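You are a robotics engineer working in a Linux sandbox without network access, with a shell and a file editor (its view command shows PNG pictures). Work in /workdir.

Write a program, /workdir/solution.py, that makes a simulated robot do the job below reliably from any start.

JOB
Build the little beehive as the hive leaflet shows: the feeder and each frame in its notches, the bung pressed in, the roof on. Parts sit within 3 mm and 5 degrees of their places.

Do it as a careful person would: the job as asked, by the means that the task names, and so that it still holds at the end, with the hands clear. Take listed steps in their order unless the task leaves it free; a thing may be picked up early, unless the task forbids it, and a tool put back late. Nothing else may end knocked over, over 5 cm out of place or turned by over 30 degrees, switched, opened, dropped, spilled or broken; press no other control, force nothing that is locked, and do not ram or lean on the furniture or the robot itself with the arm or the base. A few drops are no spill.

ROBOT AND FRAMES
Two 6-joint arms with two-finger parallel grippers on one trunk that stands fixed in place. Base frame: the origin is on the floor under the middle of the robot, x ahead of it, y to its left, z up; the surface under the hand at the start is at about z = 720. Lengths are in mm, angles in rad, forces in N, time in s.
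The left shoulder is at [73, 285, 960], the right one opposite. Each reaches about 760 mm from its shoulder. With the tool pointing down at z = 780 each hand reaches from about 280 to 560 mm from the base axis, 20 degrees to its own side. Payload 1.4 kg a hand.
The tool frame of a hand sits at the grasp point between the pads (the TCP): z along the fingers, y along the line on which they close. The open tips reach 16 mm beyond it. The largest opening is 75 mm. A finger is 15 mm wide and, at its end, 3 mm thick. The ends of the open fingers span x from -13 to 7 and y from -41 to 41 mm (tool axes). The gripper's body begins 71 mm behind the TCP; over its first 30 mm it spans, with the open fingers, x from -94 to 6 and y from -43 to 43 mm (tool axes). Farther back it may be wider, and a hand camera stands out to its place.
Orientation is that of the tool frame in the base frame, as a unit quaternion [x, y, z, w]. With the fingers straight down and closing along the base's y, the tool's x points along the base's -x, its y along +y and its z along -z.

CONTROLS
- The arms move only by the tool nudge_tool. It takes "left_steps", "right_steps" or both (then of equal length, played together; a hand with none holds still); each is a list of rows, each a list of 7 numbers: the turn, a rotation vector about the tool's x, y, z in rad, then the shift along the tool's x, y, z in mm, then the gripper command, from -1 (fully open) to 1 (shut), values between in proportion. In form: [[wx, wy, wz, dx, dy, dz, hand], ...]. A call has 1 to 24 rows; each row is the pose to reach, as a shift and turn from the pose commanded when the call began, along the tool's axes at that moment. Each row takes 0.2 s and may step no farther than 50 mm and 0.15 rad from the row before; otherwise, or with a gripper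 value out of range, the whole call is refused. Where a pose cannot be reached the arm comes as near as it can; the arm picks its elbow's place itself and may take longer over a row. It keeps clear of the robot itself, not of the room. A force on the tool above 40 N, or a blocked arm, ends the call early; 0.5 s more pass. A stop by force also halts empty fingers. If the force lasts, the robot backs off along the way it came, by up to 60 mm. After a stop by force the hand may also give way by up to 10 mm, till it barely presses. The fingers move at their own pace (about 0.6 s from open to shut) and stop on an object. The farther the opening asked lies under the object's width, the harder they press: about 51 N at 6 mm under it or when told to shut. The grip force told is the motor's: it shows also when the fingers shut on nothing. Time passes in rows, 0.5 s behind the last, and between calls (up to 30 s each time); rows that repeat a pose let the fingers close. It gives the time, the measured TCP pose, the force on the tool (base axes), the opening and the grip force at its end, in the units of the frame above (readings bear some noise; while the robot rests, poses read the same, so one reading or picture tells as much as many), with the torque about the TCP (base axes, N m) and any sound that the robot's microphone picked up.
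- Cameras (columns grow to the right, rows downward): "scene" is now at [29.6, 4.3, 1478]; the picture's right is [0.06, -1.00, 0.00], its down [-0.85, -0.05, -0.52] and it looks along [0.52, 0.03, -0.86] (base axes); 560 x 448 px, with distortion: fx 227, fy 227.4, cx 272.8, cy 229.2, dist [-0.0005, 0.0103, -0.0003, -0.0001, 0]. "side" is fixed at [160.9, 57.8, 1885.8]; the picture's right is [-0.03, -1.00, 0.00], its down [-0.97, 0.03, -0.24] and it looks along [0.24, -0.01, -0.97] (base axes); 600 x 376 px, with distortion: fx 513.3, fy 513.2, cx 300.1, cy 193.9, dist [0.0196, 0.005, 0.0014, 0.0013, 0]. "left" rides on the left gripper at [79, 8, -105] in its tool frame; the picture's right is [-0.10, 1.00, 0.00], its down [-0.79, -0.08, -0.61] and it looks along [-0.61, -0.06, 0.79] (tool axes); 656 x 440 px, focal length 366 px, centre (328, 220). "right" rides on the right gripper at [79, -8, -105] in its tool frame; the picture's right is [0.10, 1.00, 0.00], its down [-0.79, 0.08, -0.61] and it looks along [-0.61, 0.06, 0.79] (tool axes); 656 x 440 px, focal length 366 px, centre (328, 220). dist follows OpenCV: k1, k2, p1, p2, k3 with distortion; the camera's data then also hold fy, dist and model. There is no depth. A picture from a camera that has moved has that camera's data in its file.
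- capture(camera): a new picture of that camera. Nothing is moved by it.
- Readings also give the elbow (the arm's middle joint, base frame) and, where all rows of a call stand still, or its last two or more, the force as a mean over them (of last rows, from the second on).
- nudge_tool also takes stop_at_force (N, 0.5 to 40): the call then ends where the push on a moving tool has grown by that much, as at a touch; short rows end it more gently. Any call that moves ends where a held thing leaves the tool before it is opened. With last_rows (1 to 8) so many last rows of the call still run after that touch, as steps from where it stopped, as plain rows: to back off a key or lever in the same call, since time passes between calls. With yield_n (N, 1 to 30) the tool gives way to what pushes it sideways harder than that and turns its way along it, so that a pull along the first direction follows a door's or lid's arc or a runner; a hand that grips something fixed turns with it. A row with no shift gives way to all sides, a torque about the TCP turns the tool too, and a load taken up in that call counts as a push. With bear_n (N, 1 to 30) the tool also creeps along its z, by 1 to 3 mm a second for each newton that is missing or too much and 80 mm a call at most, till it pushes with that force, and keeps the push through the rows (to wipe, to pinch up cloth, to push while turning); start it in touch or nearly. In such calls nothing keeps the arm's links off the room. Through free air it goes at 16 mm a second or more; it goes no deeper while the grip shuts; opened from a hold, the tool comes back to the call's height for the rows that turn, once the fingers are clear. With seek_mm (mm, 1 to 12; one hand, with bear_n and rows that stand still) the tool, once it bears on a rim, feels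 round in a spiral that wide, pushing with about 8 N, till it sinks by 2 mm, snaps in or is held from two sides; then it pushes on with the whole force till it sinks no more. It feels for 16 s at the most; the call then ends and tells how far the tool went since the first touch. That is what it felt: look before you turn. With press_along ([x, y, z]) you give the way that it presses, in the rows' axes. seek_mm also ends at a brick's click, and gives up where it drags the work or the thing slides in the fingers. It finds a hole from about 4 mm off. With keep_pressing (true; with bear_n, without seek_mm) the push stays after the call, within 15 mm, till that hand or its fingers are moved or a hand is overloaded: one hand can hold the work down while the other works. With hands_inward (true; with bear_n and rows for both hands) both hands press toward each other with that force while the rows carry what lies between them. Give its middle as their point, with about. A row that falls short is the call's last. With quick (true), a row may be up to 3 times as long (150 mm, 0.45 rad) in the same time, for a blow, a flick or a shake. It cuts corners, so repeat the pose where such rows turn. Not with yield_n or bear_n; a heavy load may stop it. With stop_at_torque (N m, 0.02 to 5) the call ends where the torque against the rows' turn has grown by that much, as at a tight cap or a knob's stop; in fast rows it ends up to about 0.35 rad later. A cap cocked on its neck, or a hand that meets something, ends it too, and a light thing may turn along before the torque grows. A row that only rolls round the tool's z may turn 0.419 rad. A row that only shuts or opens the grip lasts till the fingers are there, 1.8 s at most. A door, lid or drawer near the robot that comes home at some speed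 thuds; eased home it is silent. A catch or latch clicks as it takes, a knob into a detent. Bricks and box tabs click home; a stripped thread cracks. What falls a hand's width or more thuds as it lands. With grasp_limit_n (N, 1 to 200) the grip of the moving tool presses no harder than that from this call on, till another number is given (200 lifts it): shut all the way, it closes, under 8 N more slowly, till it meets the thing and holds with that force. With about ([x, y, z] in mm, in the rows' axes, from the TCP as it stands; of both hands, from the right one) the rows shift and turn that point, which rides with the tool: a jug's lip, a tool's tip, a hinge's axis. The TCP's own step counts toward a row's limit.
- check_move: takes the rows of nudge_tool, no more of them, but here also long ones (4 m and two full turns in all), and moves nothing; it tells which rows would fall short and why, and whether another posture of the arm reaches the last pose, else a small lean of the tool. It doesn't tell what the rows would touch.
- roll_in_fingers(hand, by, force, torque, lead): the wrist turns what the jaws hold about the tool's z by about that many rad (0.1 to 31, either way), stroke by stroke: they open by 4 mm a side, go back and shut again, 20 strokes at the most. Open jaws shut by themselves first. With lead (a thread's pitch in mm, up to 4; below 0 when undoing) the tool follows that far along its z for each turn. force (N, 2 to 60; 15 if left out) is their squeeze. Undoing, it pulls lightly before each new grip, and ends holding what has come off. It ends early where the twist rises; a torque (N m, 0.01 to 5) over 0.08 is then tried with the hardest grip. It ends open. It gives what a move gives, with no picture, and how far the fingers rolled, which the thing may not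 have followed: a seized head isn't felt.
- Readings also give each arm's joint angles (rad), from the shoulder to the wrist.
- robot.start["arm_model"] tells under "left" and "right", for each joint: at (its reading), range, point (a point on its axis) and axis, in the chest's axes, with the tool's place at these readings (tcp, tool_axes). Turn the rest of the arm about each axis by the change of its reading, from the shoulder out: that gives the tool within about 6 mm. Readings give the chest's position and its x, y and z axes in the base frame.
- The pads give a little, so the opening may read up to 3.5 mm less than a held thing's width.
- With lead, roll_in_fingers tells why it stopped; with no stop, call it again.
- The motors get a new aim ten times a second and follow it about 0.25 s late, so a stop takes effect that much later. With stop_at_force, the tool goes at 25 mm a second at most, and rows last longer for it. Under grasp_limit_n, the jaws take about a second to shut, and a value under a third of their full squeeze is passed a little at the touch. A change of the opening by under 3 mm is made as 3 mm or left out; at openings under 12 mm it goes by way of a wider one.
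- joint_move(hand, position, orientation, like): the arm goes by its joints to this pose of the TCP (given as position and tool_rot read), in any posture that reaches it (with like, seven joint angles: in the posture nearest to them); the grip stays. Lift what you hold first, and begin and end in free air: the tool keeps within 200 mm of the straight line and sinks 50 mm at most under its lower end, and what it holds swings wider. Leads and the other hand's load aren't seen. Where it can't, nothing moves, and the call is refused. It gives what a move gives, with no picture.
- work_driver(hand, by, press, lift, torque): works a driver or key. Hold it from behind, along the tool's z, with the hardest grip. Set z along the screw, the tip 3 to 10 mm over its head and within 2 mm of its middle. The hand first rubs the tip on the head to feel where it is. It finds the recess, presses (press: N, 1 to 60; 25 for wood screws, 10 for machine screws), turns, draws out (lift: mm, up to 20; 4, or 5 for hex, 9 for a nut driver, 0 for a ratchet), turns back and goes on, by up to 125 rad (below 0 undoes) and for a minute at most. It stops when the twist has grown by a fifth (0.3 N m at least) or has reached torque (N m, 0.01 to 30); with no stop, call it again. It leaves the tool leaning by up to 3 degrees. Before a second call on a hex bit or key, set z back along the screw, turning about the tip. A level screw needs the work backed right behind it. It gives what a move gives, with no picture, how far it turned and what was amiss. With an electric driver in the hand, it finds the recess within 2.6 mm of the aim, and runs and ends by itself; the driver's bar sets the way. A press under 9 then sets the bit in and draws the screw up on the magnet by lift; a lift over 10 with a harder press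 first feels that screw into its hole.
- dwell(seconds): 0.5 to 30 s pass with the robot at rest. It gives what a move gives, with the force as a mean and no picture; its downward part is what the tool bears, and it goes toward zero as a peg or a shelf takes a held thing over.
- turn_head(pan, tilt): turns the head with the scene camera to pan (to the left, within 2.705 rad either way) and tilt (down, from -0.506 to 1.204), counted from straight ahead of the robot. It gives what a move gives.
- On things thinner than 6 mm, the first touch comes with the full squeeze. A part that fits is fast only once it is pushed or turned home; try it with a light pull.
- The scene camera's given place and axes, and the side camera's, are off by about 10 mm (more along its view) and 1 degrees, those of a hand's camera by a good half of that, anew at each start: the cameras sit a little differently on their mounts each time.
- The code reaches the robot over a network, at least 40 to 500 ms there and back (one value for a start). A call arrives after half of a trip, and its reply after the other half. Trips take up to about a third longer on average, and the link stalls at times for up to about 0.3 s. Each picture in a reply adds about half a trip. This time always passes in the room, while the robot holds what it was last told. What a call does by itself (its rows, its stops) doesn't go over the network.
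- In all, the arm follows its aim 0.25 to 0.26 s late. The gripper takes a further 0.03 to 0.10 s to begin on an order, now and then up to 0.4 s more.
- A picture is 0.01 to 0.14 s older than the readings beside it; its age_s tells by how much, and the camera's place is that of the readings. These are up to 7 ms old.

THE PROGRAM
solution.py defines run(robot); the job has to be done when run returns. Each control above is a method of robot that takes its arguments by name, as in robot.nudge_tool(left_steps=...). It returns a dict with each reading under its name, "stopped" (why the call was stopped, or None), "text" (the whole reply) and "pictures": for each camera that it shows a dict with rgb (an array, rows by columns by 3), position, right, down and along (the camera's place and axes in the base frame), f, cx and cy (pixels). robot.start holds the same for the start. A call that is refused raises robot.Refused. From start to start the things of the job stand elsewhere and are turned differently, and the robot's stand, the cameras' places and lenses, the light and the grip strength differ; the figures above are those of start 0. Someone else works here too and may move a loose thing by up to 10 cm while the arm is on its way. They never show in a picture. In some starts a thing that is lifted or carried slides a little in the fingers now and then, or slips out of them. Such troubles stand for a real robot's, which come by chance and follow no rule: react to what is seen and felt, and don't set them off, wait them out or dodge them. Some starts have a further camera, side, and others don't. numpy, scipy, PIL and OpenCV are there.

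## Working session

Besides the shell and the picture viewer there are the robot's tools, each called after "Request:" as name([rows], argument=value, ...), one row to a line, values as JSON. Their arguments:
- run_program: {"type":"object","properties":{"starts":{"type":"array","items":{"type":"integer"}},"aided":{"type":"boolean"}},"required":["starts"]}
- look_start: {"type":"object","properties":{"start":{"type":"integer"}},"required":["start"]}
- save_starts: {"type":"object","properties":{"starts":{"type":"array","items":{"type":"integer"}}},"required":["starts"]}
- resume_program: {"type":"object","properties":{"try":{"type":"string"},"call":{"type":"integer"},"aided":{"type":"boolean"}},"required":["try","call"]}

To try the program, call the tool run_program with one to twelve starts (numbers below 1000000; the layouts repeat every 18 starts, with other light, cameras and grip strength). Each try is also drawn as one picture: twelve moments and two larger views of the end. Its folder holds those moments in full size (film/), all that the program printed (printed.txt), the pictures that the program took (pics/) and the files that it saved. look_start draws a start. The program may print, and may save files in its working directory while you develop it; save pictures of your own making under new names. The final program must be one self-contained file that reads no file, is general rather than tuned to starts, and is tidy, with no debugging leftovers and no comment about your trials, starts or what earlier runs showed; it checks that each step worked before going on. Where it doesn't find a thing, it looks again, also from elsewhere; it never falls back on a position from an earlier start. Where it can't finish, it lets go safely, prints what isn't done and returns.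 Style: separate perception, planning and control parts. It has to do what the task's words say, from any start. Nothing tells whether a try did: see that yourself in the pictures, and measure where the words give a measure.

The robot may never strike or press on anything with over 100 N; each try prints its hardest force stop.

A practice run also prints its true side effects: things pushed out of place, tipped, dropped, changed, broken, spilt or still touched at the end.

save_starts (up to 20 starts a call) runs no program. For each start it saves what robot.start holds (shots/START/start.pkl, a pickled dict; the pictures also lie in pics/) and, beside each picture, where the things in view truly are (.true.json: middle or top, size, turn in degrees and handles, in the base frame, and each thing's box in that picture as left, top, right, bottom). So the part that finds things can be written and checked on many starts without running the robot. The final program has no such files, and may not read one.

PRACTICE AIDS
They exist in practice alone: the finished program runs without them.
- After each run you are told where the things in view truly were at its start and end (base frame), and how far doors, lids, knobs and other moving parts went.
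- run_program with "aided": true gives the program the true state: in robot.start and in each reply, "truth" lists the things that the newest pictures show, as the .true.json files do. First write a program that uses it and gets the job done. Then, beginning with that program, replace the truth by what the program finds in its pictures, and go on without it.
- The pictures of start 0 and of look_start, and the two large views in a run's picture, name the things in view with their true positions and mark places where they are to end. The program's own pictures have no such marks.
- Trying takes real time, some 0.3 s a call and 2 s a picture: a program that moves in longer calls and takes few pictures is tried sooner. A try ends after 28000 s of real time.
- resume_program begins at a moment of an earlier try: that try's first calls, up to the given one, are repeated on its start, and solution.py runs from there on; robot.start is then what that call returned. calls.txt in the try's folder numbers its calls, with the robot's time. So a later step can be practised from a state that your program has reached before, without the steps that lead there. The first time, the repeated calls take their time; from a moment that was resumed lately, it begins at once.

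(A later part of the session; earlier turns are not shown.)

```bash
cd /workdir; cat src/f_search.py src/g_space.py
```

```text
# ======================================================================================
# Perception III: searching pictures for a part that may lie anywhere
# ======================================================================================

CELL = 3.0


def colour_map(picture, material):
    """How well each pixel's hue suits a material, judged against the wood that fills most of the picture."""
    log = cv2.GaussianBlur(np.log(picture.rgb.astype(np.float32) + 6), (0, 0), 1.2)
    red, yellow = log[..., 0] - log[..., 1], log[..., 1] - log[..., 2]
    wooden = (red > 0.15) & (yellow > 0.25) & (picture.rgb[..., 0] > 70)
    if wooden.sum() > 500:
        red, yellow = red - np.median(red[wooden]), yellow - np.median(yellow[wooden])
    else:
        red, yellow = red - 0.35, yellow - 0.5
    lead = {"paint": -red - 0.25, "metal": np.minimum(-yellow - 0.08, red + 0.45), "comb": yellow - 0.25}[material]
    return (0.5 + 0.5 * np.tanh(lead / 0.1)) * (picture.rgb.max(2) > 25)


class View:
    """A picture with its camera's pose and the arms that stood in its way; some parts may be left out of account."""

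    def __init__(self, world, hand, picture, without=()):
        self.world, self.hand, self.picture, self.without = world, hand, picture, without
        self.camera, J = world.camera(hand)
        if "floor" in world.holder and "floor" not in without:
            J = seen_from(world.frame("floor"), (self.camera, J))[1]
        self.back, self.doubt = inverse(self.camera), J @ world.P @ J.T + spread(1.0, 0.15)
        self.arms = [(body, self.back @ T, 2.0) for body, T in arm_bodies(world, hand)[:1]]
        self.arms += [(body, self.back @ T, 6.0) for body, T in arm_bodies(world, OTHER[hand])]
        self.eye = self.camera[:3, 3]
        self.colour = functools.lru_cache(maxsize=None)(functools.partial(colour_map, picture))

    def screens(self, name):
        """All that may hide a part: bodies, their poses in the camera, and how far to keep from their outlines."""
        return self.arms + [(part_of(other).body, self.back @ self.world.pose(other), 0.3)
                            for other in self.world.holder if other not in (name, *self.without)]

    def shows(self, points, name=None):
        """Which points in the room are in the picture and not hidden."""
        seen = apply(self.back, points)
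        return unscreened(seen, (seen[:, 2] > 20) & self.picture.inside(self.picture.project(seen), 15), self.screens(name))

    def colours(self, name, T):
        """How well each of a part's coloured faces that are in sight shows its colour."""
        part = part_of(name)
        points = np.reshape([point for point, _ in part.patches], (-1, 3))
        seen = apply(T, points)
        pixels = self.picture.project(seen)
        shown = unscreened(seen, (seen[:, 2] > 20) & self.picture.inside(pixels), self.screens(name))
        shown &= ~part.body.hides(points, inverse(T)[:3, 3])
        rows, columns = self.picture.index(pixels)
        return [self.colour(part.patches[k][1])[rows[k], columns[k]] for k in np.flatnonzero(shown)]

    def evidence(self, name):
        """Per direction and pixel, how much nearer an edge of no other known thing is than usual; and where arms are."""
        near = (m[..., 2] * np.exp(-(m[..., 0] ** 2 + m[..., 1] ** 2) / 12.0) for m in map(np.float32, self.picture.maps))
        evidence = np.array([n - 0.6 * cv2.blur(n, (25, 25)) for n in near])
        covered = np.zeros(evidence.shape[1:], np.uint8)
        for body, S, _ in self.screens(name):
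            if body.spacing:
                outline = Outline(self.picture, body, S, spacing=0.1)
                for (u, v), (a, b), number in zip(outline.pixels, outline.normals, direction_bins(outline.normals)):
                    cv2.line(evidence[number], (int(u + 3 * b), int(v - 3 * a)), (int(u - 3 * b), int(v + 3 * a)), 0, 5)
            else:
                for corners in (apply(S, solid.corners) for solid in body.solids):
                    if (corners[:, 2] > 5).any():
                        hull = cv2.convexHull(np.clip(self.picture.project(corners), -3000, 3000).astype(np.int32))
                        cv2.fillConvexPoly(covered, hull, 1)
        return evidence, cv2.dilate(covered, np.ones((7, 7), np.uint8)) > 0


def top_features(part, rest):
    """Edge points (with their directions) and colour patches that show from above when the part lies so."""
    body = part.body
    eyes = [apply(inverse(rest), np.array([400.0 * a, 400.0 * b, 1000])) for a in BOTH for b in BOTH]
    votes = sum(np.bincount(body.visible(eye), minlength=len(body.points)) for eye in eyes)
    index = np.flatnonzero(votes >= 3)
    index = index[np.argsort((index * 0.618034) % 1)[:110]]
    patches = [(apply(rest, point), material) for point, material in part.patches
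               if not any(body.hides(point[None], eye)[0] for eye in eyes)]
    return apply(rest, body.points[index]), body.along[index] @ rest[:3, :3].T, patches


def kept(method):
    """Keeps a method's results in its object."""
    def wrapper(self, *arguments):
        if (method, arguments) not in self.kept:
            self.kept[method, arguments] = method(self, *arguments)
        return self.kept[method, arguments]

    return wrapper


class Sweep:
    """Tries a part at every turn and every place between two corners, in several views at once."""

    def __init__(self, views, name, low, high):
        self.views, self.part = views, part_of(name)
        self.evidence = [view.evidence(name) for view in views]
        self.border = int(self.part.body.radius / CELL) + 2
        self.xs, self.ys = (np.arange(low[k] - self.border * CELL, high[k] + self.border * CELL, CELL) for k in (0, 1))
        self.ground = np.dstack([*np.meshgrid(self.xs, self.ys, indexing="ij"), np.zeros((len(self.xs), len(self.ys)))])
        self.kept = {}

    @kept
    def level(self, z):
        """For each view: rays to the places at a height, their pixels, and which of them show."""
        out = []
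        for view, (_, covered) in zip(self.views, self.evidence):
            seen = apply(view.back, self.ground + z * UP).astype(np.float32)
            pixels = view.picture.project(seen)
            index = tuple(map(np.int16, view.picture.index(pixels)))
            shown = (seen[..., 2] > 20) & view.picture.inside(pixels) & ~covered[index]
            out.append((seen[..., :2] / np.maximum(seen[..., 2:], 1), index, shown))
        return out

    def pooled(self, z, values):
        shown = [shown for _, _, shown in self.level(z)]
        return ((sum(v * s for v, s in zip(values, shown)) + 0.05) / (sum(shown) + 0.5)).astype(np.float32)

    @kept
    def edges(self, z, heading, slope):
        values = []
        for view, (evidence, _), (ray, index, _) in zip(self.views, self.evidence, self.level(z)):
            way = view.back[:3, :3] @ (turn("z", heading) @ turn("y", -slope))[:3, 0]
            values.append(evidence[(direction_bins((way[:2] - ray * way[2])[..., ::-1] * [-1, 1]), *index)])
        return self.pooled(z, values)

    @kept
    def colours(self, z, material):
        return self.pooled(z, [view.colour(material)[index] for view, (_, index, _) in zip(self.views, self.level(z))])

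    def window(self, layer, point):
        i, j = (self.border + np.round(point[:2] / CELL)).astype(int)
        return layer[i:i + len(self.xs) - 2 * self.border, j:j + len(self.ys) - 2 * self.border]

    def best(self, rest, count):
        """The best poses of the part, lying so, each with its score."""
        rest = pose(-apply(rest, self.part.body.middle) * [1, 1, 0]) @ rest
        points, along, patches = top_features(self.part, rest)
        turns = len(self.part.alike) if rest[2, 2] ** 2 > 0.99 else 1
        yaws = np.arange(0, 360 / turns, min(15, 1.3 * np.degrees(1 / self.border)))
        scores = []
        for R in (turn("z", yaw)[:3, :3] for yaw in yaws):
            score = 0
            for point, way in zip(points @ R.T, along @ R.T):
                heading, slope = np.round(np.degrees([np.arctan2(way[1], way[0]), np.arcsin(np.clip(way[2], -1, 1))]) / 15)
                slope *= -1 if heading % 24 >= 12 else 1
                score += self.window(self.edges(5 * round(point[2] / 5), 15 * (heading % 12), 15 * slope), point)
            score /= len(points)
            for point, material in patches:
                score += 0.3 / len(patches) * self.window(self.colours(10 * round(point[2] / 10), material), R @ point)
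            scores.append(score)
        best, which = np.max(scores, 0), np.argmax(scores, 0)
        peaks = np.argwhere(best >= cv2.dilate(best, np.ones((7, 7), np.uint8)))
        return [(best[i, j], shift(self.xs[self.border + i], self.ys[self.border + j]) @ turn("z", yaws[which[i, j]]) @ rest)
                for i, j in peaks[np.argsort(-best[tuple(peaks.T)])[:count]]]


def lying_doubt(part, T, mm=3.0, degrees=2.5):
    """Covariance of a part that was found lying at about T: it may stand on a board or lean on its edge."""
    level = inverse(T) @ pose(apply(T, part.body.middle))
    return doubt_about(level, (mm, mm, min(5.0, 2.5 * part.wobble)), (part.wobble, part.wobble, degrees))


class Sighting:
    """A guess of a part's pose, fitted to one view after the other and rated by them all."""

    def __init__(self, name, T, covariance):
        self.name, self.T, self.covariance = name, T, covariance
        self.hits, self.count, self.colours, self.match = 0.0, 0, [], None

    def add(self, view):
        A = adjoint(inverse(self.T) @ view.camera)
        slip = A @ view.doubt @ A.T
        T = view.back @ self.T
        if not self.count:
            slip = self._less_lateral(slip, T)
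        self.match = match = fit_body(view.picture, part_of(self.name).body, T, self.covariance + slip, view.screens(self.name))
        if match.count:
            told = match.information[:6, :6]
            gain = self.covariance @ np.linalg.inv(np.eye(6) + told @ (self.covariance + slip))
            if match.score > 0.45:
                self.T = self.T @ from_twist(gain @ (match.pull[:6] + told @ to_twist(inverse(T) @ match.T)))
                self.covariance = self.covariance - 0.85 * gain @ told @ self.covariance
            outline = Outline(view.picture, part_of(self.name).body, match.T, view.screens(self.name), spacing=0.1)
            share = np.minimum(outline.lengths / 4, 1)
            self.hits += share @ view.picture.edge_offsets(outline.pixels, outline.normals, 0.9)[2]
            self.count += share.sum()
            self.colours += view.colours(self.name, match.T)
        return self

    def _less_lateral(self, slip, T):
        """A guess made from a picture lies about right across that picture, wherever its camera truly was."""
        middle = part_of(self.name).body.middle
        ray = unit(middle - inverse(T)[:3, 3])
        H = np.vstack([skew(ray) @ np.c_[np.eye(3), -skew(middle)] / 3.0, np.r_[0, 0, 0, self.T[2, :3]] / 0.03])
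        return slip - slip @ H.T @ np.linalg.solve(H @ slip @ H.T + np.eye(4), H @ slip)

    @property
    def rating(self):
        """How well the part fits, from 0 to about 1."""
        return (self.hits + 0.3 * 25) / (self.count + 25) + 0.25 * (sum(self.colours) + 1.2) / (len(self.colours) + 2) - 0.15

    @property
    def weight(self):
        """How much speaks for the guess, all told."""
        return (self.rating - 0.45) * (self.count + 25)

    def differs(self, other):
        part = part_of(self.name)
        apart = np.linalg.norm(apply(self.T, part.body.middle) - apply(other.T, part.body.middle))
        return apart > 20 or min(gap(self.T, other.T @ T)[1] for T in part.alike) > 30


def is_taken(world, name, T):
    """Whether another known thing fills the room that this one would take at T."""
    body = part_of(name).body
    return (distances(apply(T, body.box_middles), scenery(world, [name]), 1.0) < -2).mean() > 0.4


def search(views, name, rests, low, high, guesses=(), fits=6):
    """Sightings of a part that suit the views, the best first."""
    part, sweep = part_of(name), Sweep(views, name, low, high)
    found = sorted((entry for rest in rests for entry in sweep.best(rest, fits)), key=lambda entry: -entry[0])
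    guesses = [*guesses, *[T for _, T in found if not is_taken(views[0].world, name, T)][:fits]]

    def sight(T):
        sighting = Sighting(name, T, lying_doubt(part, T))
        for view in sorted(views, key=lambda v: -len(Outline(v.picture, part.body, v.back @ T, v.arms))):
            sighting.add(view)
        return sighting

    sightings = sorted(map(sight, guesses), key=lambda sighting: -sighting.weight)
    sightings += [sight(best.T @ T) for best in sightings[:1] for T in part.lookalikes]
    sightings = [s for s in sightings if apply(s.T, part.body.corners)[:, 2].min() > TABLE - 9]
    return sorted(sightings, key=lambda sighting: -sighting.weight)
# ======================================================================================
# Planning I: free space and routes through it
# ======================================================================================

# The robot's plate, mast and shoulders, with the room that it keeps round them.
TRUNK = Body([block((-100, 157), (-417, 417), (0, 880)), block((-100, 75), (-75, 75), (0, 1600)),
              *[block((-10, 122), span(238, 362, s), (0, 985)) for s in BOTH]], 0)
TABLE_TOP = Body([block((0, 2000), (-2000, 2000), (0, TABLE))], 0)
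# What stands round the hive's floor, in the floor's axes: the leaflet behind it and the shelf to the right.
SURROUNDINGS = Body([*[block((168 + 0.25 * z, 380), (-215, 215), (z, z + 55)) for z in range(0, 275, 55)],
                     block((-700, 700), (-1200, -652), (-700, 1200))], 0)
# Room that the arms keep out of till they have seen what is there.
UNSEEN = Body([block((150, 2000), (-2000, 2000), (0, 850)), block((560, 2000), (-280, 280), (0, 1000)),
               block((-500, 2000), (-2000, -640), (0, 2000))], 0)
TRAVEL_GAPS = (18.0, 10.0, 4.0)


def arm_bodies(world, hand, posture=None):
    links = world.links(hand) if posture is None else link_poses(world.value[hand, "base"], posture)
    return [(gripper_body(round(world.width[hand])), links[-1])] + [(body, links[k]) for k, body in LINK_BODIES]


def scenery(world, without=()):
    """Bodies and their poses: what stands round the hive, and all parts but those named."""
    bodies = [(part_of(name).body, world.pose(name)) for name in world.holder if name not in without]
    return bodies + ([(SURROUNDINGS, world.pose("floor"))] if "floor" in world.holder else [])


def obstacles(world, without=()):
    room = [TRUNK, TABLE_TOP] + ([] if world.surveyed else [UNSEEN])
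    return [(body, pose()) for body in room] + scenery(world, without)


def distances(points, bodies, limit):
    """Distance of points (any shape) from the nearest body, no more than limit."""
    flat = points.reshape(-1, 3)
    out = np.broadcast_to(limit, points.shape[:-1]).astype(float).ravel()
    low, high = flat.min(0) - out.max(), flat.max(0) + out.max()
    for body, T in bodies:
        middle, half = apply(T, body.middle), np.abs(T[:3, :3]) @ (body.high - body.middle)
        if (middle + half > low).all() and (middle - half < high).all():
            out = body.distance(apply(inverse(T), flat), out)
    return out.reshape(points.shape[:-1])


class Space:
    """Where one arm may be, among the given bodies and with the given load (a part and its pose in the tool)."""

    def __init__(self, world, hand, bodies, load=None):
        self.hand, self.bodies, self.load = hand, bodies, load
        self.base, self.bias = world.value[hand, "base"], world.bias(hand, world.reading[hand])

    @classmethod
    def now(cls, world, hand):
        name = world.held(hand)
        bodies = obstacles(world, world.pile(name) if name else ()) + arm_bodies(world, OTHER[hand])
        return cls(world, hand, bodies, name and (part_of(name), world.value[name]))

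    def solve(self, tools):
        """Postures for tool poses, and how far (rad) they stay from the joints' limits."""
        q = joint_angles(self.base, tools)
        return q, np.where(q[..., 2] > 0.3, joint_margin(q - self.bias), -1.0)

    def tool(self, q):
        return link_poses(self.base, q)[..., -1, :, :]

    def clearance(self, q, width, limit=30.0):
        """For each of several postures, the least gap that the arm and its load leave."""
        balls = arm_balls(round(width))
        links = link_poses(self.base, q)
        points = np.concatenate([apply(links[:, k], balls[balls[:, 0] == k, 1:4]) for k in (1, 2, 3, 6)], 1)
        radii = balls[:, 4] + 2.0 * (balls[:, 4] > 0)
        gaps = (distances(points, self.bodies, radii + limit) - radii).min(1)
        if self.load:
            part, grip = self.load
            poses, arm = links[:, -1] @ grip, balls[:, 0] < 6
            own = distances(apply(inverse(poses), points[:, arm]), [(part.body, pose())], radii[arm] + limit) - radii[arm]
            gaps = np.min([gaps, own.min(1), distances(apply(poses, part.skin), self.bodies, limit).min(1)], 0)
        return gaps

    def sweep(self, a, b, step=12.0):
        """Postures from a to b, about `step` mm apart."""
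        return np.linspace(a, b, 2 + int(travel(a, b) / step))

    def waypoints(self, ends):
        """Postures that a route between two ends may lead through."""
        tools = self.tool(ends)
        ways = [shift(z=up) @ T @ shift(z=-back) for T in tools for up, back in
                ((25, 0), (60, 0), (120, 0), (200, 0), (0, 30), (0, 80), (70, 70), (160, 90))]
        ways += [shift(x, y, 0) @ T for T in tools for x, y in ((-60, 0), (0, 50), (0, -50))]
        between, margin = self.solve(np.array(ways))
        high = [(heading, lean, 1.75, 1.1, 0, 0) for heading in (-0.9, -0.4, 0, 0.4, 0.9) for lean in (-0.5, 0.05)]
        middles = [ends.mean(0) + [0, -lift, 0, 0, 0, 0] for lift in (0.2, 0.45, 0.7)]
        middles += [end + [0, -lift, 0, 0, 0, 0] for end in ends for lift in (0.3, 0.6)]
        return np.vstack([between[margin > 0.03], high, middles])

    def connect(self, ends, waypoints, width, least_gap):
        """The shortest way through some waypoints that keeps a gap; near its ends it may run closer to things."""
        end_gaps = self.clearance(ends, width)

        def free(postures):
            away = travel(postures[:, None], ends)
            needed = np.minimum(least_gap, (end_gaps - 1.5 + 0.12 * np.maximum(away - 25, 0)).min(1))
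            return self.clearance(postures, width) >= needed

        nodes = np.vstack([ends, waypoints[(joint_margin(waypoints - self.bias) > 0.03) & free(waypoints)]])
        lengths = travel(nodes[:, None], nodes) + 40
        tried = np.zeros(lengths.shape, bool)
        for _ in range(150):
            before = dijkstra(lengths, indices=0, return_predecessors=True)[1]
            if before[1] < 0:
                break
            path = [1]
            while path[0]:
                path.insert(0, before[path[0]])
            for a, b in zip(path, path[1:]):
                if not tried[a, b] and not free(self.sweep(nodes[a], nodes[b], min(16.0, 1.5 * least_gap))).all():
                    lengths[a, b] = lengths[b, a] = np.inf
                    break
                tried[a, b] = tried[b, a] = True
            else:
                return nodes[path]
        return None

    def route(self, start, goal, width):
        """Postures to pass through from start to goal, or None. Narrower ways are tried only where no wide one is."""
        ends = np.array([start, goal])
        waypoints = self.waypoints(ends)
        scattered = np.repeat(ends, 40, 0) + np.random.default_rng(0).normal(size=(80, 6)) * 0.15
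        for least_gap, more in itertools.product(TRAVEL_GAPS, (scattered[:0], scattered)):
            route = self.connect(ends, np.vstack([waypoints, more]), width, least_gap)
            if route is not None:
                return route
        return None


def travel(a, b):
    """About how far (mm) the hand moves between two postures."""
    return np.linalg.norm((a - b) * [450, 450, 350, 220, 190, 110], axis=-1)


def parking(world, hand, others=()):
    """A posture that keeps an arm out of the way, also of these postures of the other arm."""
    postures = np.array([(SIDE[hand] * heading, lean, elbow, wrist, 0, 0) for heading in (0, 0.5, 1.0)
                         for lean, elbow, wrist in ((-0.5, 1.75, 1.3), (-0.3, 1.15, 1.4))])
    bodies = obstacles(world, world.holder) + [body for q in others for body in arm_bodies(world, OTHER[hand], q)]
    return postures[Space(world, hand, bodies).clearance(postures, OPEN_WIDTH, 70.0).argmax()]
```

```bash
cd /workdir; cat src/h_moves.py src/i_views.py
```

```text
# ======================================================================================
# Planning II: which hand takes a part how, and where it changes its grip on the way
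# ======================================================================================

APPROACH, POKE_HEIGHT = 55.0, 35.0
YAWS = [turn("z", yaw) for yaw in range(0, 360, 30)]


def offset_of(name, A, B):
    """How far the corners of a part lie apart in two poses, at most."""
    part = part_of(name)
    corners = apply(A, part.body.corners)
    return min(np.linalg.norm(corners - apply(B @ T, part.body.corners), axis=1).max() for T in part.alike)


def misfit(world, name):
    """How far a part's middle lies beside its place, and how far its corners lie above it."""
    seat, part = SEATS[name], part_of(name)
    T = inverse(world.pose(seat.base) @ seat.place) @ world.pose(name)
    T = min((T @ alike for alike in part.alike), key=lambda T: abs(yaw_of(T)))
    return (np.linalg.norm((apply(T, part.body.middle) - part.body.middle)[:2]),
            (apply(T, part.body.corners) - part.body.corners)[:, 2].max())


def is_seated(world, name, slack=0.0):
    return (misfit(world, name) < SEATS[name].limits + slack).all()


def free_height(part, T, bodies):
    """How far a part must rise from T to be clear of the things round it."""
    heights = np.arange(20.0, 140.0, 5.0)
    gaps = distances(apply(T, part.skin) + heights[:, None, None] * UP, bodies, 12.0).min(1)
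    return heights[np.argmax(gaps >= min(gaps.max(), 12.0) - 0.5)]


def handover_poses(part):
    """Poses of a part in free air, where both hands can reach it."""
    faces = [turn("x", a) for a in (0, 90, 180, 270)] + [turn("y", a) for a in (90, 270)]
    return [shift(400, 0, 1030) @ turn("z", yaw) @ turn("x", tilt) @ face @ pose(-part.body.middle)
            for yaw in range(0, 360, 30) for tilt in (0, 30, -30) for face in faces]


def free_places(world, name, rests):
    """Poses in which a part, lying in one of the given ways, has room on the table or on the left board."""
    part, bodies, floor = part_of(name), obstacles(world, world.pile(name)), world.pose("floor")
    spots = [shift(x, y, BOARD - TABLE) for x in (-130, -70, 0) for y in (320, 390)]
    if part.body.radius < 100:
        spots += [shift(x, y) for x in (-170, -110, 0) for y in (-500, -430, -170, -80, 80, 170)]
    poses = [floor @ spot @ yaw @ rest for spot in spots for yaw in YAWS for rest in rests]
    return [T for T in poses if distances(apply(shift(z=16) @ T, part.skin), bodies, 15.0).min() > 14]


def resting_poses(world, name):
    """Where a part can be set down upright, to be taken anew."""
    if name == "crown":
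        return [world.pose("box") @ shift(z=BOX_HEIGHT) @ yaw for yaw in YAWS]
    return [] if name == "slide" else free_places(world, name, part_of(name).rests[:1])


@functools.lru_cache(maxsize=None)
def pair_cost(giving, taking):
    """Cost of one hand joining the other on a part; infinite where they would touch."""
    balls = arm_balls(round(taking.opening))
    balls = balls[balls[:, 0] == 6]
    bodies = [gripper_body(round(giving.opening)), gripper_body(round(giving.width))]
    bodies += [body for link, body in LINK_BODIES if link == 6]
    poses = [inverse(giving.T @ shift(z=-a)) @ taking.T @ shift(z=-b) for a, b in ((0, 0), (0, 20), (0, 50), (20, 0), (50, 0))]
    gaps = distances(apply(np.array(poses), balls[:, 1:4]), [(body, pose()) for body in bodies], balls[:, 4] + 20)
    least = (gaps - balls[:, 4]).min()
    return np.inf if least < 6 else (20 - least) / 14


class Stop:
    """A pose of a part on its way, where a hand takes it or lets it go, and the pose near it that is clear of all."""

    def __init__(self, T, clear=None, in_air=False):
        self.T, self.clear, self.in_air = T, T if in_air else clear, in_air


Leg = collections.namedtuple("Leg", "hand grasp start end")


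class Itinerary:
    """Finds the cheapest way to bring a part to one of several goals; the first grasp may come askew.

    Costs are first reckoned from reach alone. Clearance is only checked for the way that looks
    best, over and over, until that way proves free."""

    def __init__(self, world, name, goals, askew=0, shunned=(), caution=1.0):
        self.world, self.name, self.part, self.askew = world, name, part_of(name), askew
        self.holder = world.holder[name] if world.holder[name] in SIDE else None
        self.grasps = list(self.part.grasps)
        self.least_margin, self.least_gap = (0.0, 0.0) if self.holder else (0.06 * caution, 1.2 * caution)
        if self.holder:
            width = world.width[self.holder]
            near = min(self.grasps, key=lambda g: abs(g.width - width) + gap(g.T, inverse(world.value[name]))[0])
            self.grasps.append(Grasp(inverse(world.value[name]), near.width, near.opening, 0.0))
        self.bodies = obstacles(world, world.pile(name))
        self.stops, self.costs, self.checked = [], {hand: [] for hand in SIDE}, set()
        self.add([Stop(world.pose(name) @ turn("z", askew)), *goals])
        self.goals = np.arange(1, len(self.stops))
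        self.pairs = np.zeros((len(self.grasps),) * 2)
        for hand, failed in shunned:
            apart = np.array([gap(failed.T, grasp.T) for grasp in self.grasps])
            self.costs[hand] += 1.5 * np.exp(-((apart / 20) ** 2).sum(1))

    def add(self, stops):
        tools = np.array([stop.T for stop in stops])[:, None] @ np.array([grasp.T for grasp in self.grasps])
        for hand in SIDE:
            space = Space(self.world, hand, ())
            q, margin = space.solve(tools)
            margin = np.minimum(margin, space.solve(tools @ shift(z=-APPROACH))[1])
            cost = 4 * np.maximum(0.3 - margin, 0) + 0.1 * q[..., 4] ** 2 + 0.03 * q[..., 5] ** 2
            cost = np.where(margin > self.least_margin, cost + 0.5 * np.array([g.cost for g in self.grasps]), np.inf)
            self.costs[hand] = np.vstack([*self.costs[hand], *cost])
        self.stops += stops

    def check(self, s, hand, g):
        """Works out the true cost of a grasp at a stop, and of the next cheapest ones there too."""
        stop, costs = self.stops[s], self.costs[hand][s]
        if stop.clear is None:
            stop.clear = shift(z=free_height(self.part, stop.T, self.bodies)) @ stop.T
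        askew = 0 if s else self.askew
        around = Space(self.world, hand, self.bodies)
        itself = Space(self.world, hand, [(self.part.body, stop.T @ turn("z", -askew))] * (self.name != "bung"))
        for k in [g, *[k for k in np.argsort(costs) if (s, hand, k) not in self.checked and k != g][:5]]:
            self.checked.add((s, hand, k))
            if np.isfinite(costs[k]):
                grasp = self.grasps[k].turned(askew)
                T = stop.T @ grasp.T
                coming = itself.solve(np.array([T @ shift(z=-d) for d in (0, 10, 22, 36, APPROACH)]))[0]
                rising, margin = around.solve(np.array([blend(stop.T, stop.clear, t) for t in (0.3, 0.6, 1)]) @ grasp.T)
                own = itself.clearance(coming, grasp.opening, 4.0).min()
                other = min(around.clearance(coming, grasp.opening, 7.0).min(), around.clearance(rising, grasp.width, 7.0).min())
                free = min(own, other) > self.least_gap and margin.min() > self.least_margin
                costs[k] += 0.2 * (4 - own) + 0.04 * (7 - other) ** 2 + 2 * max(0.2 - margin.min(), 0) if free else np.inf

    def arms_meet(self, s, giver, g, taker, k):
        stop, width = self.stops[s], self.grasps[k].opening
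        space = Space(self.world, giver, ())
        links = link_poses(space.base, space.solve(stop.T @ self.grasps[g].T)[0])
        space = Space(self.world, taker, [(body, links[link]) for link, body in LINK_BODIES])
        tools = np.array([stop.T @ self.grasps[k].T @ shift(z=-d) for d in (0, APPROACH)])
        return space.clearance(space.solve(tools)[0], width).min() < 12

    def cheapest(self, changes):
        """The best way with so many changes of grip, as legs: (hand, grasp, stop it is brought to)."""
        in_air = np.array([stop.in_air for stop in self.stops])
        usable = np.arange(len(self.stops)) > self.goals[-1]
        ways = {hand: [(self.costs[hand][s, g], [(hand, g, s)])
                       for g, s in enumerate(self.goals[self.costs[hand][self.goals].argmin(0)])] for hand in SIDE}
        for _ in range(changes):
            longer = {hand: [(np.inf, [])] * len(self.grasps) for hand in SIDE}
            for giver, taker in itertools.product(SIDE, SIDE):
                taking = self.costs[taker] + [cost for cost, _ in ways[taker]]
                stops = np.flatnonzero(usable & (~in_air | (giver != taker)) & np.isfinite(taking.min(1) + self.costs[giver].min(1)))
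                grips = np.flatnonzero(np.isfinite(taking[stops]).any(0))
                if len(stops):
                    total = (self.costs[giver][stops, :, None] + taking[np.ix_(stops, grips)][:, None]
                             + np.where(in_air[stops, None, None], self.pairs[:, grips], 0.5))
                    for g, options in enumerate(total.transpose(1, 0, 2)):
                        s, k = np.unravel_index(options.argmin(), options.shape)
                        if options[s, k] < longer[giver][g][0]:
                            longer[giver][g] = (options[s, k], [(giver, g, stops[s])] + ways[taker][grips[k]][1])
            ways = longer
        if self.holder:
            return ways[self.holder][-1]
        return min(((cost + self.costs[hand][0, g], legs) for hand in SIDE for g, (cost, legs) in enumerate(ways[hand])),
                   key=lambda way: way[0])

    def proves_free(self, legs):
        starts = [None if self.holder else 0] + [s for _, _, s in legs]
        for (giver, g, s), (taker, k, _) in zip(legs, legs[1:]):
            if self.stops[s].in_air and ("pairs", g) not in self.checked:
                self.checked.add(("pairs", g))
                self.pairs[g] = [pair_cost(self.grasps[g], other) for other in self.grasps]
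                return False
        unchecked = [(s, hand, g) for (hand, g, end), start in zip(legs, starts) for s in (start, end)
                     if s is not None and (s, hand, g) not in self.checked]
        for entry in unchecked:
            if entry not in self.checked:
                self.check(*entry)
        for (giver, g, s), (taker, k, _) in zip(legs, legs[1:]):
            if not unchecked and self.stops[s].in_air and self.arms_meet(s, giver, g, taker, k):
                self.costs[taker][s, k] = np.inf
                return False
        return not unchecked

    def plan(self, most_changes=2):
        for changes in range(most_changes + 1):
            if changes == 1:
                self.add([Stop(T) for T in resting_poses(self.world, self.name)]
                         + [Stop(T, in_air=True) for T in handover_poses(self.part)])
            for _ in range(400):
                cost, legs = self.cheapest(changes)
                if not np.isfinite(cost):
                    break
                if self.proves_free(legs):
                    self.cost = cost
                    return [Leg(hand, self.grasps[g].turned(0 if k else self.askew), self.stops[start], self.stops[s])
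                            for k, ((hand, g, s), start) in enumerate(zip(legs, [0] + [s for _, _, s in legs]))]
        return None


def plan_legs(world, name, shunned=()):
    """The legs of a part's way to its seat; None where there is no way."""
    seat = SEATS[name]
    place = world.pose(seat.base) @ seat.place
    goals = [Stop(place @ T, place @ seat.hover @ T) for T in part_of(name).alike]
    turnable = name in ("crown", "roof") and world.holder[name] not in SIDE
    for caution, askew in itertools.product((1.0, 0.4), (0, 15, -15, 30, -30, 42, -42) if turnable else (0,)):
        legs = Itinerary(world, name, goals, askew, shunned, caution).plan()
        if legs:
            return legs
    return None


def plan_put_away(world, name):
    """The leg by which a held part is laid down on a free place: as it can rest, or else as it is held."""
    held = pose(rotation=world.pose(name)[:3, :3])
    for rests in (part_of(name).rests, [shift(z=-apply(held, part_of(name).body.corners)[:, 2].min()) @ held]):
        goals = [Stop(T) for T in free_places(world, name, rests)]
        legs = goals and Itinerary(world, name, goals).plan(0)
        if legs:
            return legs[0]
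    return None


# Poses of shut fingers whose tips touch the origin from above.
POKES = np.array([grasp.T for yaw in range(0, 180, 15)
                  for grasp in pinches((0, 0, 0), turn("z", yaw)[:3, 1], -UP, 0, range(0, 51, 10))])


def top_of(world, name):
    """The point of a part's top that lies over its middle; None for a hollow part."""
    body, T = part_of(name).body, world.pose(name)
    line = apply(T, body.middle) + np.arange(body.radius, -body.radius, -0.2)[:, None] * UP
    inside = np.min([solid.depth(apply(inverse(T), line)) for solid in body.solids], 0) < 0
    return line[inside.argmax()] if inside.any() else None


def plan_poke(world, name, shifts=np.zeros((1, 3))):
    """The hand and the pose about a part's top in which shut fingers press on it with the least strain, and stay
    free while they draw it through these shifts; None if there is none."""
    top, options = top_of(world, name), []
    spaces = {hand: Space(world, hand, obstacles(world, world.pile(name))) for hand in SIDE}
    way = np.array([pose(top + offset) for offset in (*shifts, *(shifts[[0, -1]] + POKE_HEIGHT * UP))])
    for hand, poke in itertools.product(SIDE, POKES):
        q, margin = spaces[hand].solve(way @ poke)
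        if margin.min() > 0.06:
            lag = np.abs(sag(q[0], 1.0))
            options.append((lag.max() + 0.4 * lag[3:].sum() + 0.2 * max(0.3 - margin.min(), 0), hand, poke, q))
    for _, hand, poke, q in sorted(options, key=lambda option: option[0]):
        if spaces[hand].clearance(q, 0, 5.0).min() > 3:
            return hand, poke
    return None


def best_grasp_gap(world, name, T):
    """The widest gap that any grasp leaves to the things round a part that lies at T."""
    best, bodies = -np.inf, obstacles(world, world.pile(name))
    for hand, opening in itertools.product(SIDE, {grasp.opening for grasp in part_of(name).grasps}):
        space = Space(world, hand, bodies)
        q, margin = space.solve(np.array([T @ g.T for g in part_of(name).grasps if g.opening == opening]))
        if (margin > 0.15).any():
            best = max(best, space.clearance(q[margin > 0.15], opening, 8.0).max())
    return best


def plan_drag(world, name, step=12.0):
    """The hand, its pose and the shifts by which a low part that no grasp reaches is drawn into the open."""
    part, T = part_of(name), world.pose(name)
    skin = apply(T, part.skin)
    if top_of(world, name) is None or np.ptp(skin[:, 2]) > 70:
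        return None
    shifts = np.array([(x, y, 0) for x in step * np.arange(-15, 16) for y in step * np.arange(-15, 16)])
    bodies, start = [(TRUNK, pose())] + scenery(world, world.pile(name)), len(shifts) // 2
    gaps = distances(skin + 4 * UP + shifts[:, None], bodies, 15.0).min(1)
    lengths = np.linalg.norm(shifts[:, None] - shifts, axis=2)
    lengths *= (lengths < 1.5 * step) * (gaps > min(gaps[start], 3) - 1) * (1 + (15 - gaps) / 5)
    costs, before = dijkstra(lengths, indices=start, return_predecessors=True)
    for goal in np.argsort(costs)[:np.isfinite(costs).sum()]:
        if not (shifts[goal] / step % 2).any() and goal != start and best_grasp_gap(world, name, pose(shifts[goal]) @ T) > 0:
            path = [goal]
            while path[0] != start:
                path.insert(0, before[path[0]])
            poke = plan_poke(world, name, shifts[path])
            if poke:
                return (*poke, shifts[path])
    return None
# ======================================================================================
# Planning III: where to look from
# ======================================================================================

FIELD, FIELD_CELL = np.array([0.84, 0.54]), 0.04


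@functools.lru_cache(maxsize=None)
def free_field(hand):
    """Map of the directions in which a hand's camera sees past its open fingers."""
    slopes = np.dstack(np.meshgrid(*[np.arange(-half, half, FIELD_CELL) for half in FIELD], indexing="ij"))
    rays = np.dstack([slopes + FIELD_CELL / 2, np.ones(slopes.shape[:2])])
    mount = CAMERA_MOUNT[hand]
    hidden = gripper_body(round(OPEN_WIDTH)).hides(apply(mount, 400 * rays.reshape(-1, 3)), mount[:3, 3], grow=3.0)
    return np.pad(~hidden.reshape(slopes.shape[:2]), 1)


def in_field(hand, cameras, points):
    """Which points lie in the free part of the picture, for one camera pose or many."""
    seen, field = apply(inverse(cameras), points), free_field(hand)
    cells = np.clip((seen[..., :2] / np.maximum(seen[..., 2:], 1) + FIELD) / FIELD_CELL + 1, 0, np.subtract(field.shape, 1))
    return field[cells[..., 0].astype(int), cells[..., 1].astype(int)]


def unblocked(world, hand, eye, points, subjects=()):
    """Which points neither the other arm nor any thing but the subjects hides from the eye."""
    hidden = np.zeros(len(points), bool)
    for body, T in scenery(world, subjects) + arm_bodies(world, OTHER[hand]):
        hidden |= body.hides(apply(inverse(T), points), apply(inverse(T), eye), start=2.5)
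    return ~hidden


class Wish:
    """What a picture is to show: points with weights, seen from about so far and along about this direction,
    though not along the earlier ones. The subjects are the parts that the points lie on; the arm is to avoid
    some bodies beside those that are there now."""

    def __init__(self, points, distance, direction, subjects=(), earlier=(), weights=None, avoid=()):
        self.points, self.distance, self.direction = points, distance, unit(np.array(direction, float))
        self.subjects, self.earlier, self.avoid = subjects, earlier, list(avoid)
        self.weights = np.full(len(points), 1 / len(points)) if weights is None else weights / weights.sum()
        self.middle = self.weights @ points

    @classmethod
    def of(cls, world, name, distance, direction, earlier=()):
        skin = part_of(name).skin
        return cls(apply(world.pose(name), skin[::1 + len(skin) // 60]), distance, direction, [name], earlier)


def viewpoint(world, hand, wish):
    """The posture whose picture suits the wish best; None if there is none."""
    space, mount = Space.now(world, hand), world.value[hand, "mount"]
    space.bodies += wish.avoid
    angles = np.array(list(itertools.product(range(-135, 136, 15), range(20, -71, -10), (0, -25, 25, -50, 50))))
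    turns = np.tile(np.eye(4), (len(angles), 1, 1))
    turns[:, :3, :3] = Rotation.from_euler("ZYX", angles, degrees=True).as_matrix()
    aims = list(itertools.product((1.0, 1.25, 1.55), (-0.3, -0.12)))
    tools = np.concatenate([pose(wish.middle) @ turns @ DOWN @ pose(-apply(mount, unit([0, slope, 1]) * wish.distance * k))
                            for k, slope in aims])
    farther = np.repeat([k for k, _ in aims], len(turns))
    q, margin = space.solve(tools)
    cameras, farther, q, margin = (a[margin > 0.08] for a in (tools @ mount, farther, q, margin))
    rays = unit(wish.middle - cameras[:, :3, 3])
    framed = in_field(hand, cameras, wish.points)
    cost = (4 * (1 - rays @ wish.direction) + 1.5 * (farther - 1) + 2 * np.maximum(0.3 - margin, 0)
            + 0.15 * q[:, 4] ** 2 + 0.1 * q[:, 5] ** 2 + 0.0003 * travel(q, world.posture(hand))
            + 5 * (~framed @ wish.weights))
    for other in wish.earlier:
        cost += 1.5 * np.exp((rays @ other - 1) / 0.06)
    order, best = np.argsort(cost)[:1200], (np.inf, None)
    for batch in np.array_split(order, 1 + len(order) // 40):
        if not len(batch) or cost[batch[0]] > best[0] - 0.3:
            break
        for k in batch[space.clearance(q[batch], world.width[hand]) > 26][:4]:
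            hidden = framed[k] & ~unblocked(world, hand, cameras[k, :3, 3], wish.points, wish.subjects)
            best = min(best, (cost[k] + 4 * (hidden @ wish.weights), q[k]), key=lambda option: option[0])
    return best[1]
```

```bash
cd /workdir; cat src/j_arms.py src/k_eyes.py
```

```text
# ======================================================================================
# Control I: moving the arms and the fingers
# ======================================================================================

MOST_ROWS = 24
EMPTY = 4.0  # fingers that shut to less than this hold nothing


class Mishap(Exception):
    """Something did not go as planned; the step is taken up anew from what is then seen."""


class Astray(Mishap):
    """The hive is not where it was believed to be."""


class Adrift(Mishap):
    """It is not known how a held part lies in the fingers."""


def grip_command(width):
    return float(np.clip(1 - 2 * width / OPEN_WIDTH, -1, 1))


class Arms:
    """Sends the arms to true poses. The commands lead the soft joints by what load and friction take away."""

    def __init__(self, robot, world):
        self.robot, self.world = robot, world
        self.grip, self.snapped = {hand: -1.0 for hand in SIDE}, False
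        self._take(robot.start)
        self.aim = {hand: self._aim_at(hand, world.reading[hand]) for hand in SIDE}

    def _take(self, reply):
        self.reply = reply
        self.snapped |= any(sound in reply["text"].partition("heard:")[2] for sound in ("snap", "click"))
        for hand in SIDE:
            told = pose(reply[f"{hand}_position"], Rotation.from_quat(reply[f"{hand}_tool_rot"]).as_matrix())
            self.world.told[hand] = told
            self.world.read(hand, told)
            self.world.width[hand] = float(reply[f"{hand}_width"])

    def _aim_at(self, hand, reading):
        """The pose to command so that the joints come to read so."""
        command = np.clip(reading - sag(reading, *self.world.load[hand]), JOINT_LOW, JOINT_HIGH)
        return link_poses(shoulder(hand), command)[-1]

    def _nudge(self, hand, aims):
        """One call through these aims; gives why it stopped early, or None."""
        twists = [to_twist(inverse(self.aim[hand]) @ aim) for aim in aims]
        rows = [[*map(float, v[3:]), *map(float, v[:3]), self.grip[hand]] for v in twists]
        try:
            self._take(self.robot.nudge_tool(**{f"{hand}_steps": rows}))
        except self.robot.Refused as refusal:
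            raise Mishap(f"a move of the {hand} arm was refused: {refusal}")
        self.aim[hand] = aims[-1]
        return self.reply["stopped"]

    def _play(self, hand, aims, step):
        """Passes through finely spaced aims, `step` mm a row."""
        while len(aims):
            rows, last, k = [], self.aim[hand], 0
            while k < len(aims) and len(rows) < MOST_ROWS:
                ahead = [max(mm / step, degrees / min(7.5, 0.22 * step)) for mm, degrees in
                         (gap(last, aim) for aim in aims[k:k + 40])]
                if ahead[0] > 1:
                    last = blend(last, aims[k], 0.95 / ahead[0])
                else:
                    k += next((n for n, size in enumerate(ahead) if size > 1), len(ahead))
                    last = aims[k - 1]
                rows.append(last)
            aims = aims[k:]
            stopped = self._nudge(hand, rows)
            if stopped:
                return stopped
        return None

    def _follow(self, hand, postures, step, touching=False):
        """Passes through true postures. In free air, where the arm comes to rest also corrects its next commands."""
        readings = [self.world.reading[hand]] + [self.world.reading_for(hand, q) for q in postures]
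        drag = np.clip(readings[-1] - readings[-3:][0], -FRICTION, FRICTION)
        stopped = self._play(hand, [self._aim_at(hand, reading + drag) for reading in readings[1:]], step)
        if stopped:
            self.world.bear(hand, max(self.world.load[hand][0], 0.0))
        if stopped or not touching:
            felt = self._aim_at(hand, self.world.reading[hand] + drag)
            self.aim[hand] = blend(self.aim[hand], felt, 0.5 if gap(self.aim[hand], felt)[0] < 5 else 1.0)
        if stopped:
            raise Mishap(f"the {hand} arm was {stopped}")

    def go(self, hand, posture, opening=None):
        """Goes to a posture by a free route; the fingers may change their opening on the way."""
        space = Space.now(self.world, hand)
        route = space.route(self.world.posture(hand), posture, max(self.world.width[hand], opening or 0))
        if route is None:
            raise Mishap(f"no free route for the {hand} arm")
        for number, (a, b) in enumerate(zip(route, route[1:]), 2):
            if opening and number == len(route):
                self.grip[hand] = grip_command(opening)
            self._follow(hand, space.sweep(a, b, 8.0)[1:], 30.0 if space.load else 42.0)
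            if gap(self.world.pose(hand), space.tool(b))[0] > 25:
                raise Mishap(f"the {hand} arm fell short on its route")

    def line(self, hand, tool, step=20.0, touching=False, weight=None):
        """Goes straight to a tool pose. With a weight (kg), the hand first takes so much of its part's weight;
        less than none presses the part down."""
        start = self.world.pose(hand)
        if weight is not None:
            self.world.bear(hand, weight)
        shares = np.linspace(0, 1, 2 + int(max(gap(start, tool)) / 5))[weight is None:]
        postures = joint_angles(self.world.value[hand, "base"], np.array([blend(start, tool, share) for share in shares]))
        self._follow(hand, postures, step, touching)

    def glide(self, hand, tools):
        """Passes slowly through tool poses, in touch with something."""
        self._follow(hand, joint_angles(self.world.value[hand, "base"], np.array(tools)), 8.0, touching=True)

    def bear(self, hand, weight):
        self.line(hand, self.world.pose(hand), step=12.0, touching=True, weight=weight)

    def push(self, hand, weight):
        """Presses down with so much weight (kg) for a moment, unless the robot ends the push before."""
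        world, posture, load = self.world, self.world.posture(hand), self.world.load[hand]

        def aim(share):
            world.bear(hand, -share * weight)
            return self._aim_at(hand, world.reading_for(hand, posture))

        mm, degrees = gap(self.aim[hand], aim(1.0))
        rising = [aim(share) for share in np.linspace(0, 1, 2 + int(max(mm / 40, degrees / 7)))[1:]]
        world.load[hand] = load
        if self._nudge(hand, [*rising, rising[-1], *rising[::-1], self.aim[hand]]):
            self.aim[hand] = world.told[hand]

    def stray(self, hand, tool, back, points):
        """How far points that ride with the tool lie from their places at a tool pose: across `back`, and along it."""
        error = apply(self.world.pose(hand), points) - apply(tool, points)
        along = error @ back
        return np.linalg.norm(error - np.outer(along, back), axis=1).max(), along.mean()

    def line_up(self, hand, tool, back, points, tolerance, tries=4):
        """Goes to a tool pose in free air, over and over till the points lie in line with their places."""
        for _ in range(tries):
            across, along = self.stray(hand, tool, back, points)
            if across < tolerance and abs(along) < 2.5:
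                break
            self.line(hand, tool)

    def park(self, hand, others=()):
        posture = parking(self.world, hand, others)
        if travel(self.world.posture(hand), posture) > 40:
            self.go(hand, posture)

    def make_way(self, hand, tools):
        """Parks an arm if it is in the way of these poses of the other hand."""
        space = Space(self.world, OTHER[hand], arm_bodies(self.world, hand))
        others = space.solve(tools)[0]
        if space.clearance(others, OPEN_WIDTH, 60.0).min() < 55:
            self.park(hand, others)

    def fingers(self, hand, width):
        """Sets the opening; 0 shuts the fingers on what lies between them."""
        self.grip[hand] = grip_command(width)
        self._nudge(hand, [self.aim[hand]] * 3)
        for _ in range(3):
            before = self.world.width[hand]
            if abs(before - width) < 2.0 or width == 0 and self.reply[f"{hand}_grasp_force"] > 25:
                break
            self._nudge(hand, [self.aim[hand]])
            if abs(self.world.width[hand] - before) < 0.4:
                break
# ======================================================================================
# Perception IV: pictures from the hand cameras, and what they tell of known parts
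# ======================================================================================

FAIR_FIT, GOOD_FIT, SURE_FIT = 0.55, 0.7, 0.78
LANDMARKS = ("floor", "box", "roof", "stock", "rack")


def arm_doubt(hand):
    """The doubt that what was learnt of an arm is wrong."""
    return [((hand, key), 0.3 * ARM_ERRORS[key]) for key in ("offset", "base")]


class Eyes:
    def __init__(self, robot, world):
        self.robot, self.world = robot, world
        self.told_shifts = {hand: [] for hand in SIDE}

    def shoot(self, hand):
        """Takes a picture. Its camera's told place gives a steadier reading of the arm than the last move did."""
        picture = Picture(self.robot.capture(camera=hand)["pictures"][hand])
        tool, shifts = picture.told_pose @ inverse(CAMERA_MOUNT[hand]), self.told_shifts[hand]
        shifts.append(to_twist(inverse(tool) @ self.world.told[hand]))
        self.world.read(hand, tool @ from_twist(np.median(shifts, 0)))
        picture.lens = self.world.value[hand, "lens"].copy()
        return picture

    def see_fingers(self, hand, picture):
        """Learns how the camera sits on its hand."""
        match = fit_body(picture, finger_outline(round(self.world.width[hand], 1)), *self.world.in_camera(hand, hand))
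        if match.score > 0.65:
            self.world.take_match(hand, hand, match, picture.lens)

    def see(self, hand, picture, name, need=FAIR_FIT, doubts=()):
        """Fits a part where it is believed to be; tells if it is there, or None where too little of it shows.

        While it fits poorly, ever greater doubts are tried; one that brings a clearly better fit is kept."""
        world, body = self.world, part_of(name).body
        screens = View(world, hand, picture).screens(name)
        best, needed = fit_body(picture, body, *world.in_camera(hand, name), screens), ()
        if best.count < 20:
            return None
        for doubt in doubts:
            if best.score < SURE_FIT:
                match = fit_body(picture, body, *world.in_camera(hand, name, doubt), screens)
                if match.count > 0.6 * best.count and match.score - 6 / match.count > max(best.score, need) + 0.04:
                    best, needed = match, doubt
        if best.score > need:
            for key, covariance in needed:
                world.doubt(key, covariance)
            world.take_match(hand, name, best, picture.lens)
        return bool(best.score > need)

    def see_held(self, hand, picture, name):
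        """Fits a held part, which may have slid between the pads or swung about them."""
        grip = inverse(self.world.value[name])
        little, *more = ([(name, doubt_about(grip, (mm, 0.2 * mm, mm), (0.15 * degrees, degrees, 0.15 * degrees)))]
                         for mm, degrees in ((1, 1.5), (4, 6), (10, 20)))
        self.world.doubt(*little[0])
        if self.world.holder[name] != hand:
            more.insert(1, more[0] + arm_doubt(hand))
        return self.see(hand, picture, name, 0.5, more)

    def see_base(self, hand, picture, name):
        """Fits a part of the hive; the crown lies loose on the box, and the floor on the table."""
        loose = name if name == "crown" else "floor"
        self.world.doubt(loose, spread((0.3, 0.3, 0), (0, 0, 0.1)))
        return self.see(hand, picture, name, FAIR_FIT, [[(loose, spread((4, 4, 0), (0, 0, 1.5)))] + arm_doubt(hand)])

    def see_landmark(self, hand, picture, but=()):
        """Pins the camera's pose down by the large resting part that shows best."""
        view, world = View(self.world, hand, picture), self.world
        sizes = {name: len(Outline(picture, part_of(name).body, view.back @ world.pose(name), view.screens(name)))
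                 for name in LANDMARKS if name in world.holder and name not in but and world.holder[name] not in SIDE}
        for name in sorted(sizes, key=sizes.get, reverse=True)[:2]:
            if sizes[name] > 80 and self.see(hand, picture, name, 0.62, [arm_doubt(hand)] * (sizes[name] > 200)):
                break

    def spot(self, hand, picture, name, zone, need, without=()):
        """Finds a large, level part in one picture, however little is known of the camera's pose."""
        world, known = self.world, name in self.world.holder
        rest = shift(z=world.pose(name)[2, 3] if known else TABLE if name == "floor" else BOARD)
        sightings = search([View(world, hand, picture, without)], name, [rest], *zone, fits=4)
        sightings = [s for s in sightings if not known or gap(s.T, world.pose(name))[1] < 45]
        if not sightings or sightings[0].rating < need:
            return False
        best = sightings[0]
        if not picture.inside(picture.project(apply(best.match.T, part_of(name).body.corners))).mean() > 0.8:
            return False
        if not known:
            level = shift(*best.T[:2, 3]) @ turn("z", yaw_of(best.T)) @ rest
            world.put(name, level, spread((60, 60, 0.3), (0.1, 0.1, 10)))
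        elif without:
            world.doubt(world.root(name), spread((60, 60, 0), (0, 0, 15)))
        world.take_match(hand, name, best.match, picture.lens)
        return True
```

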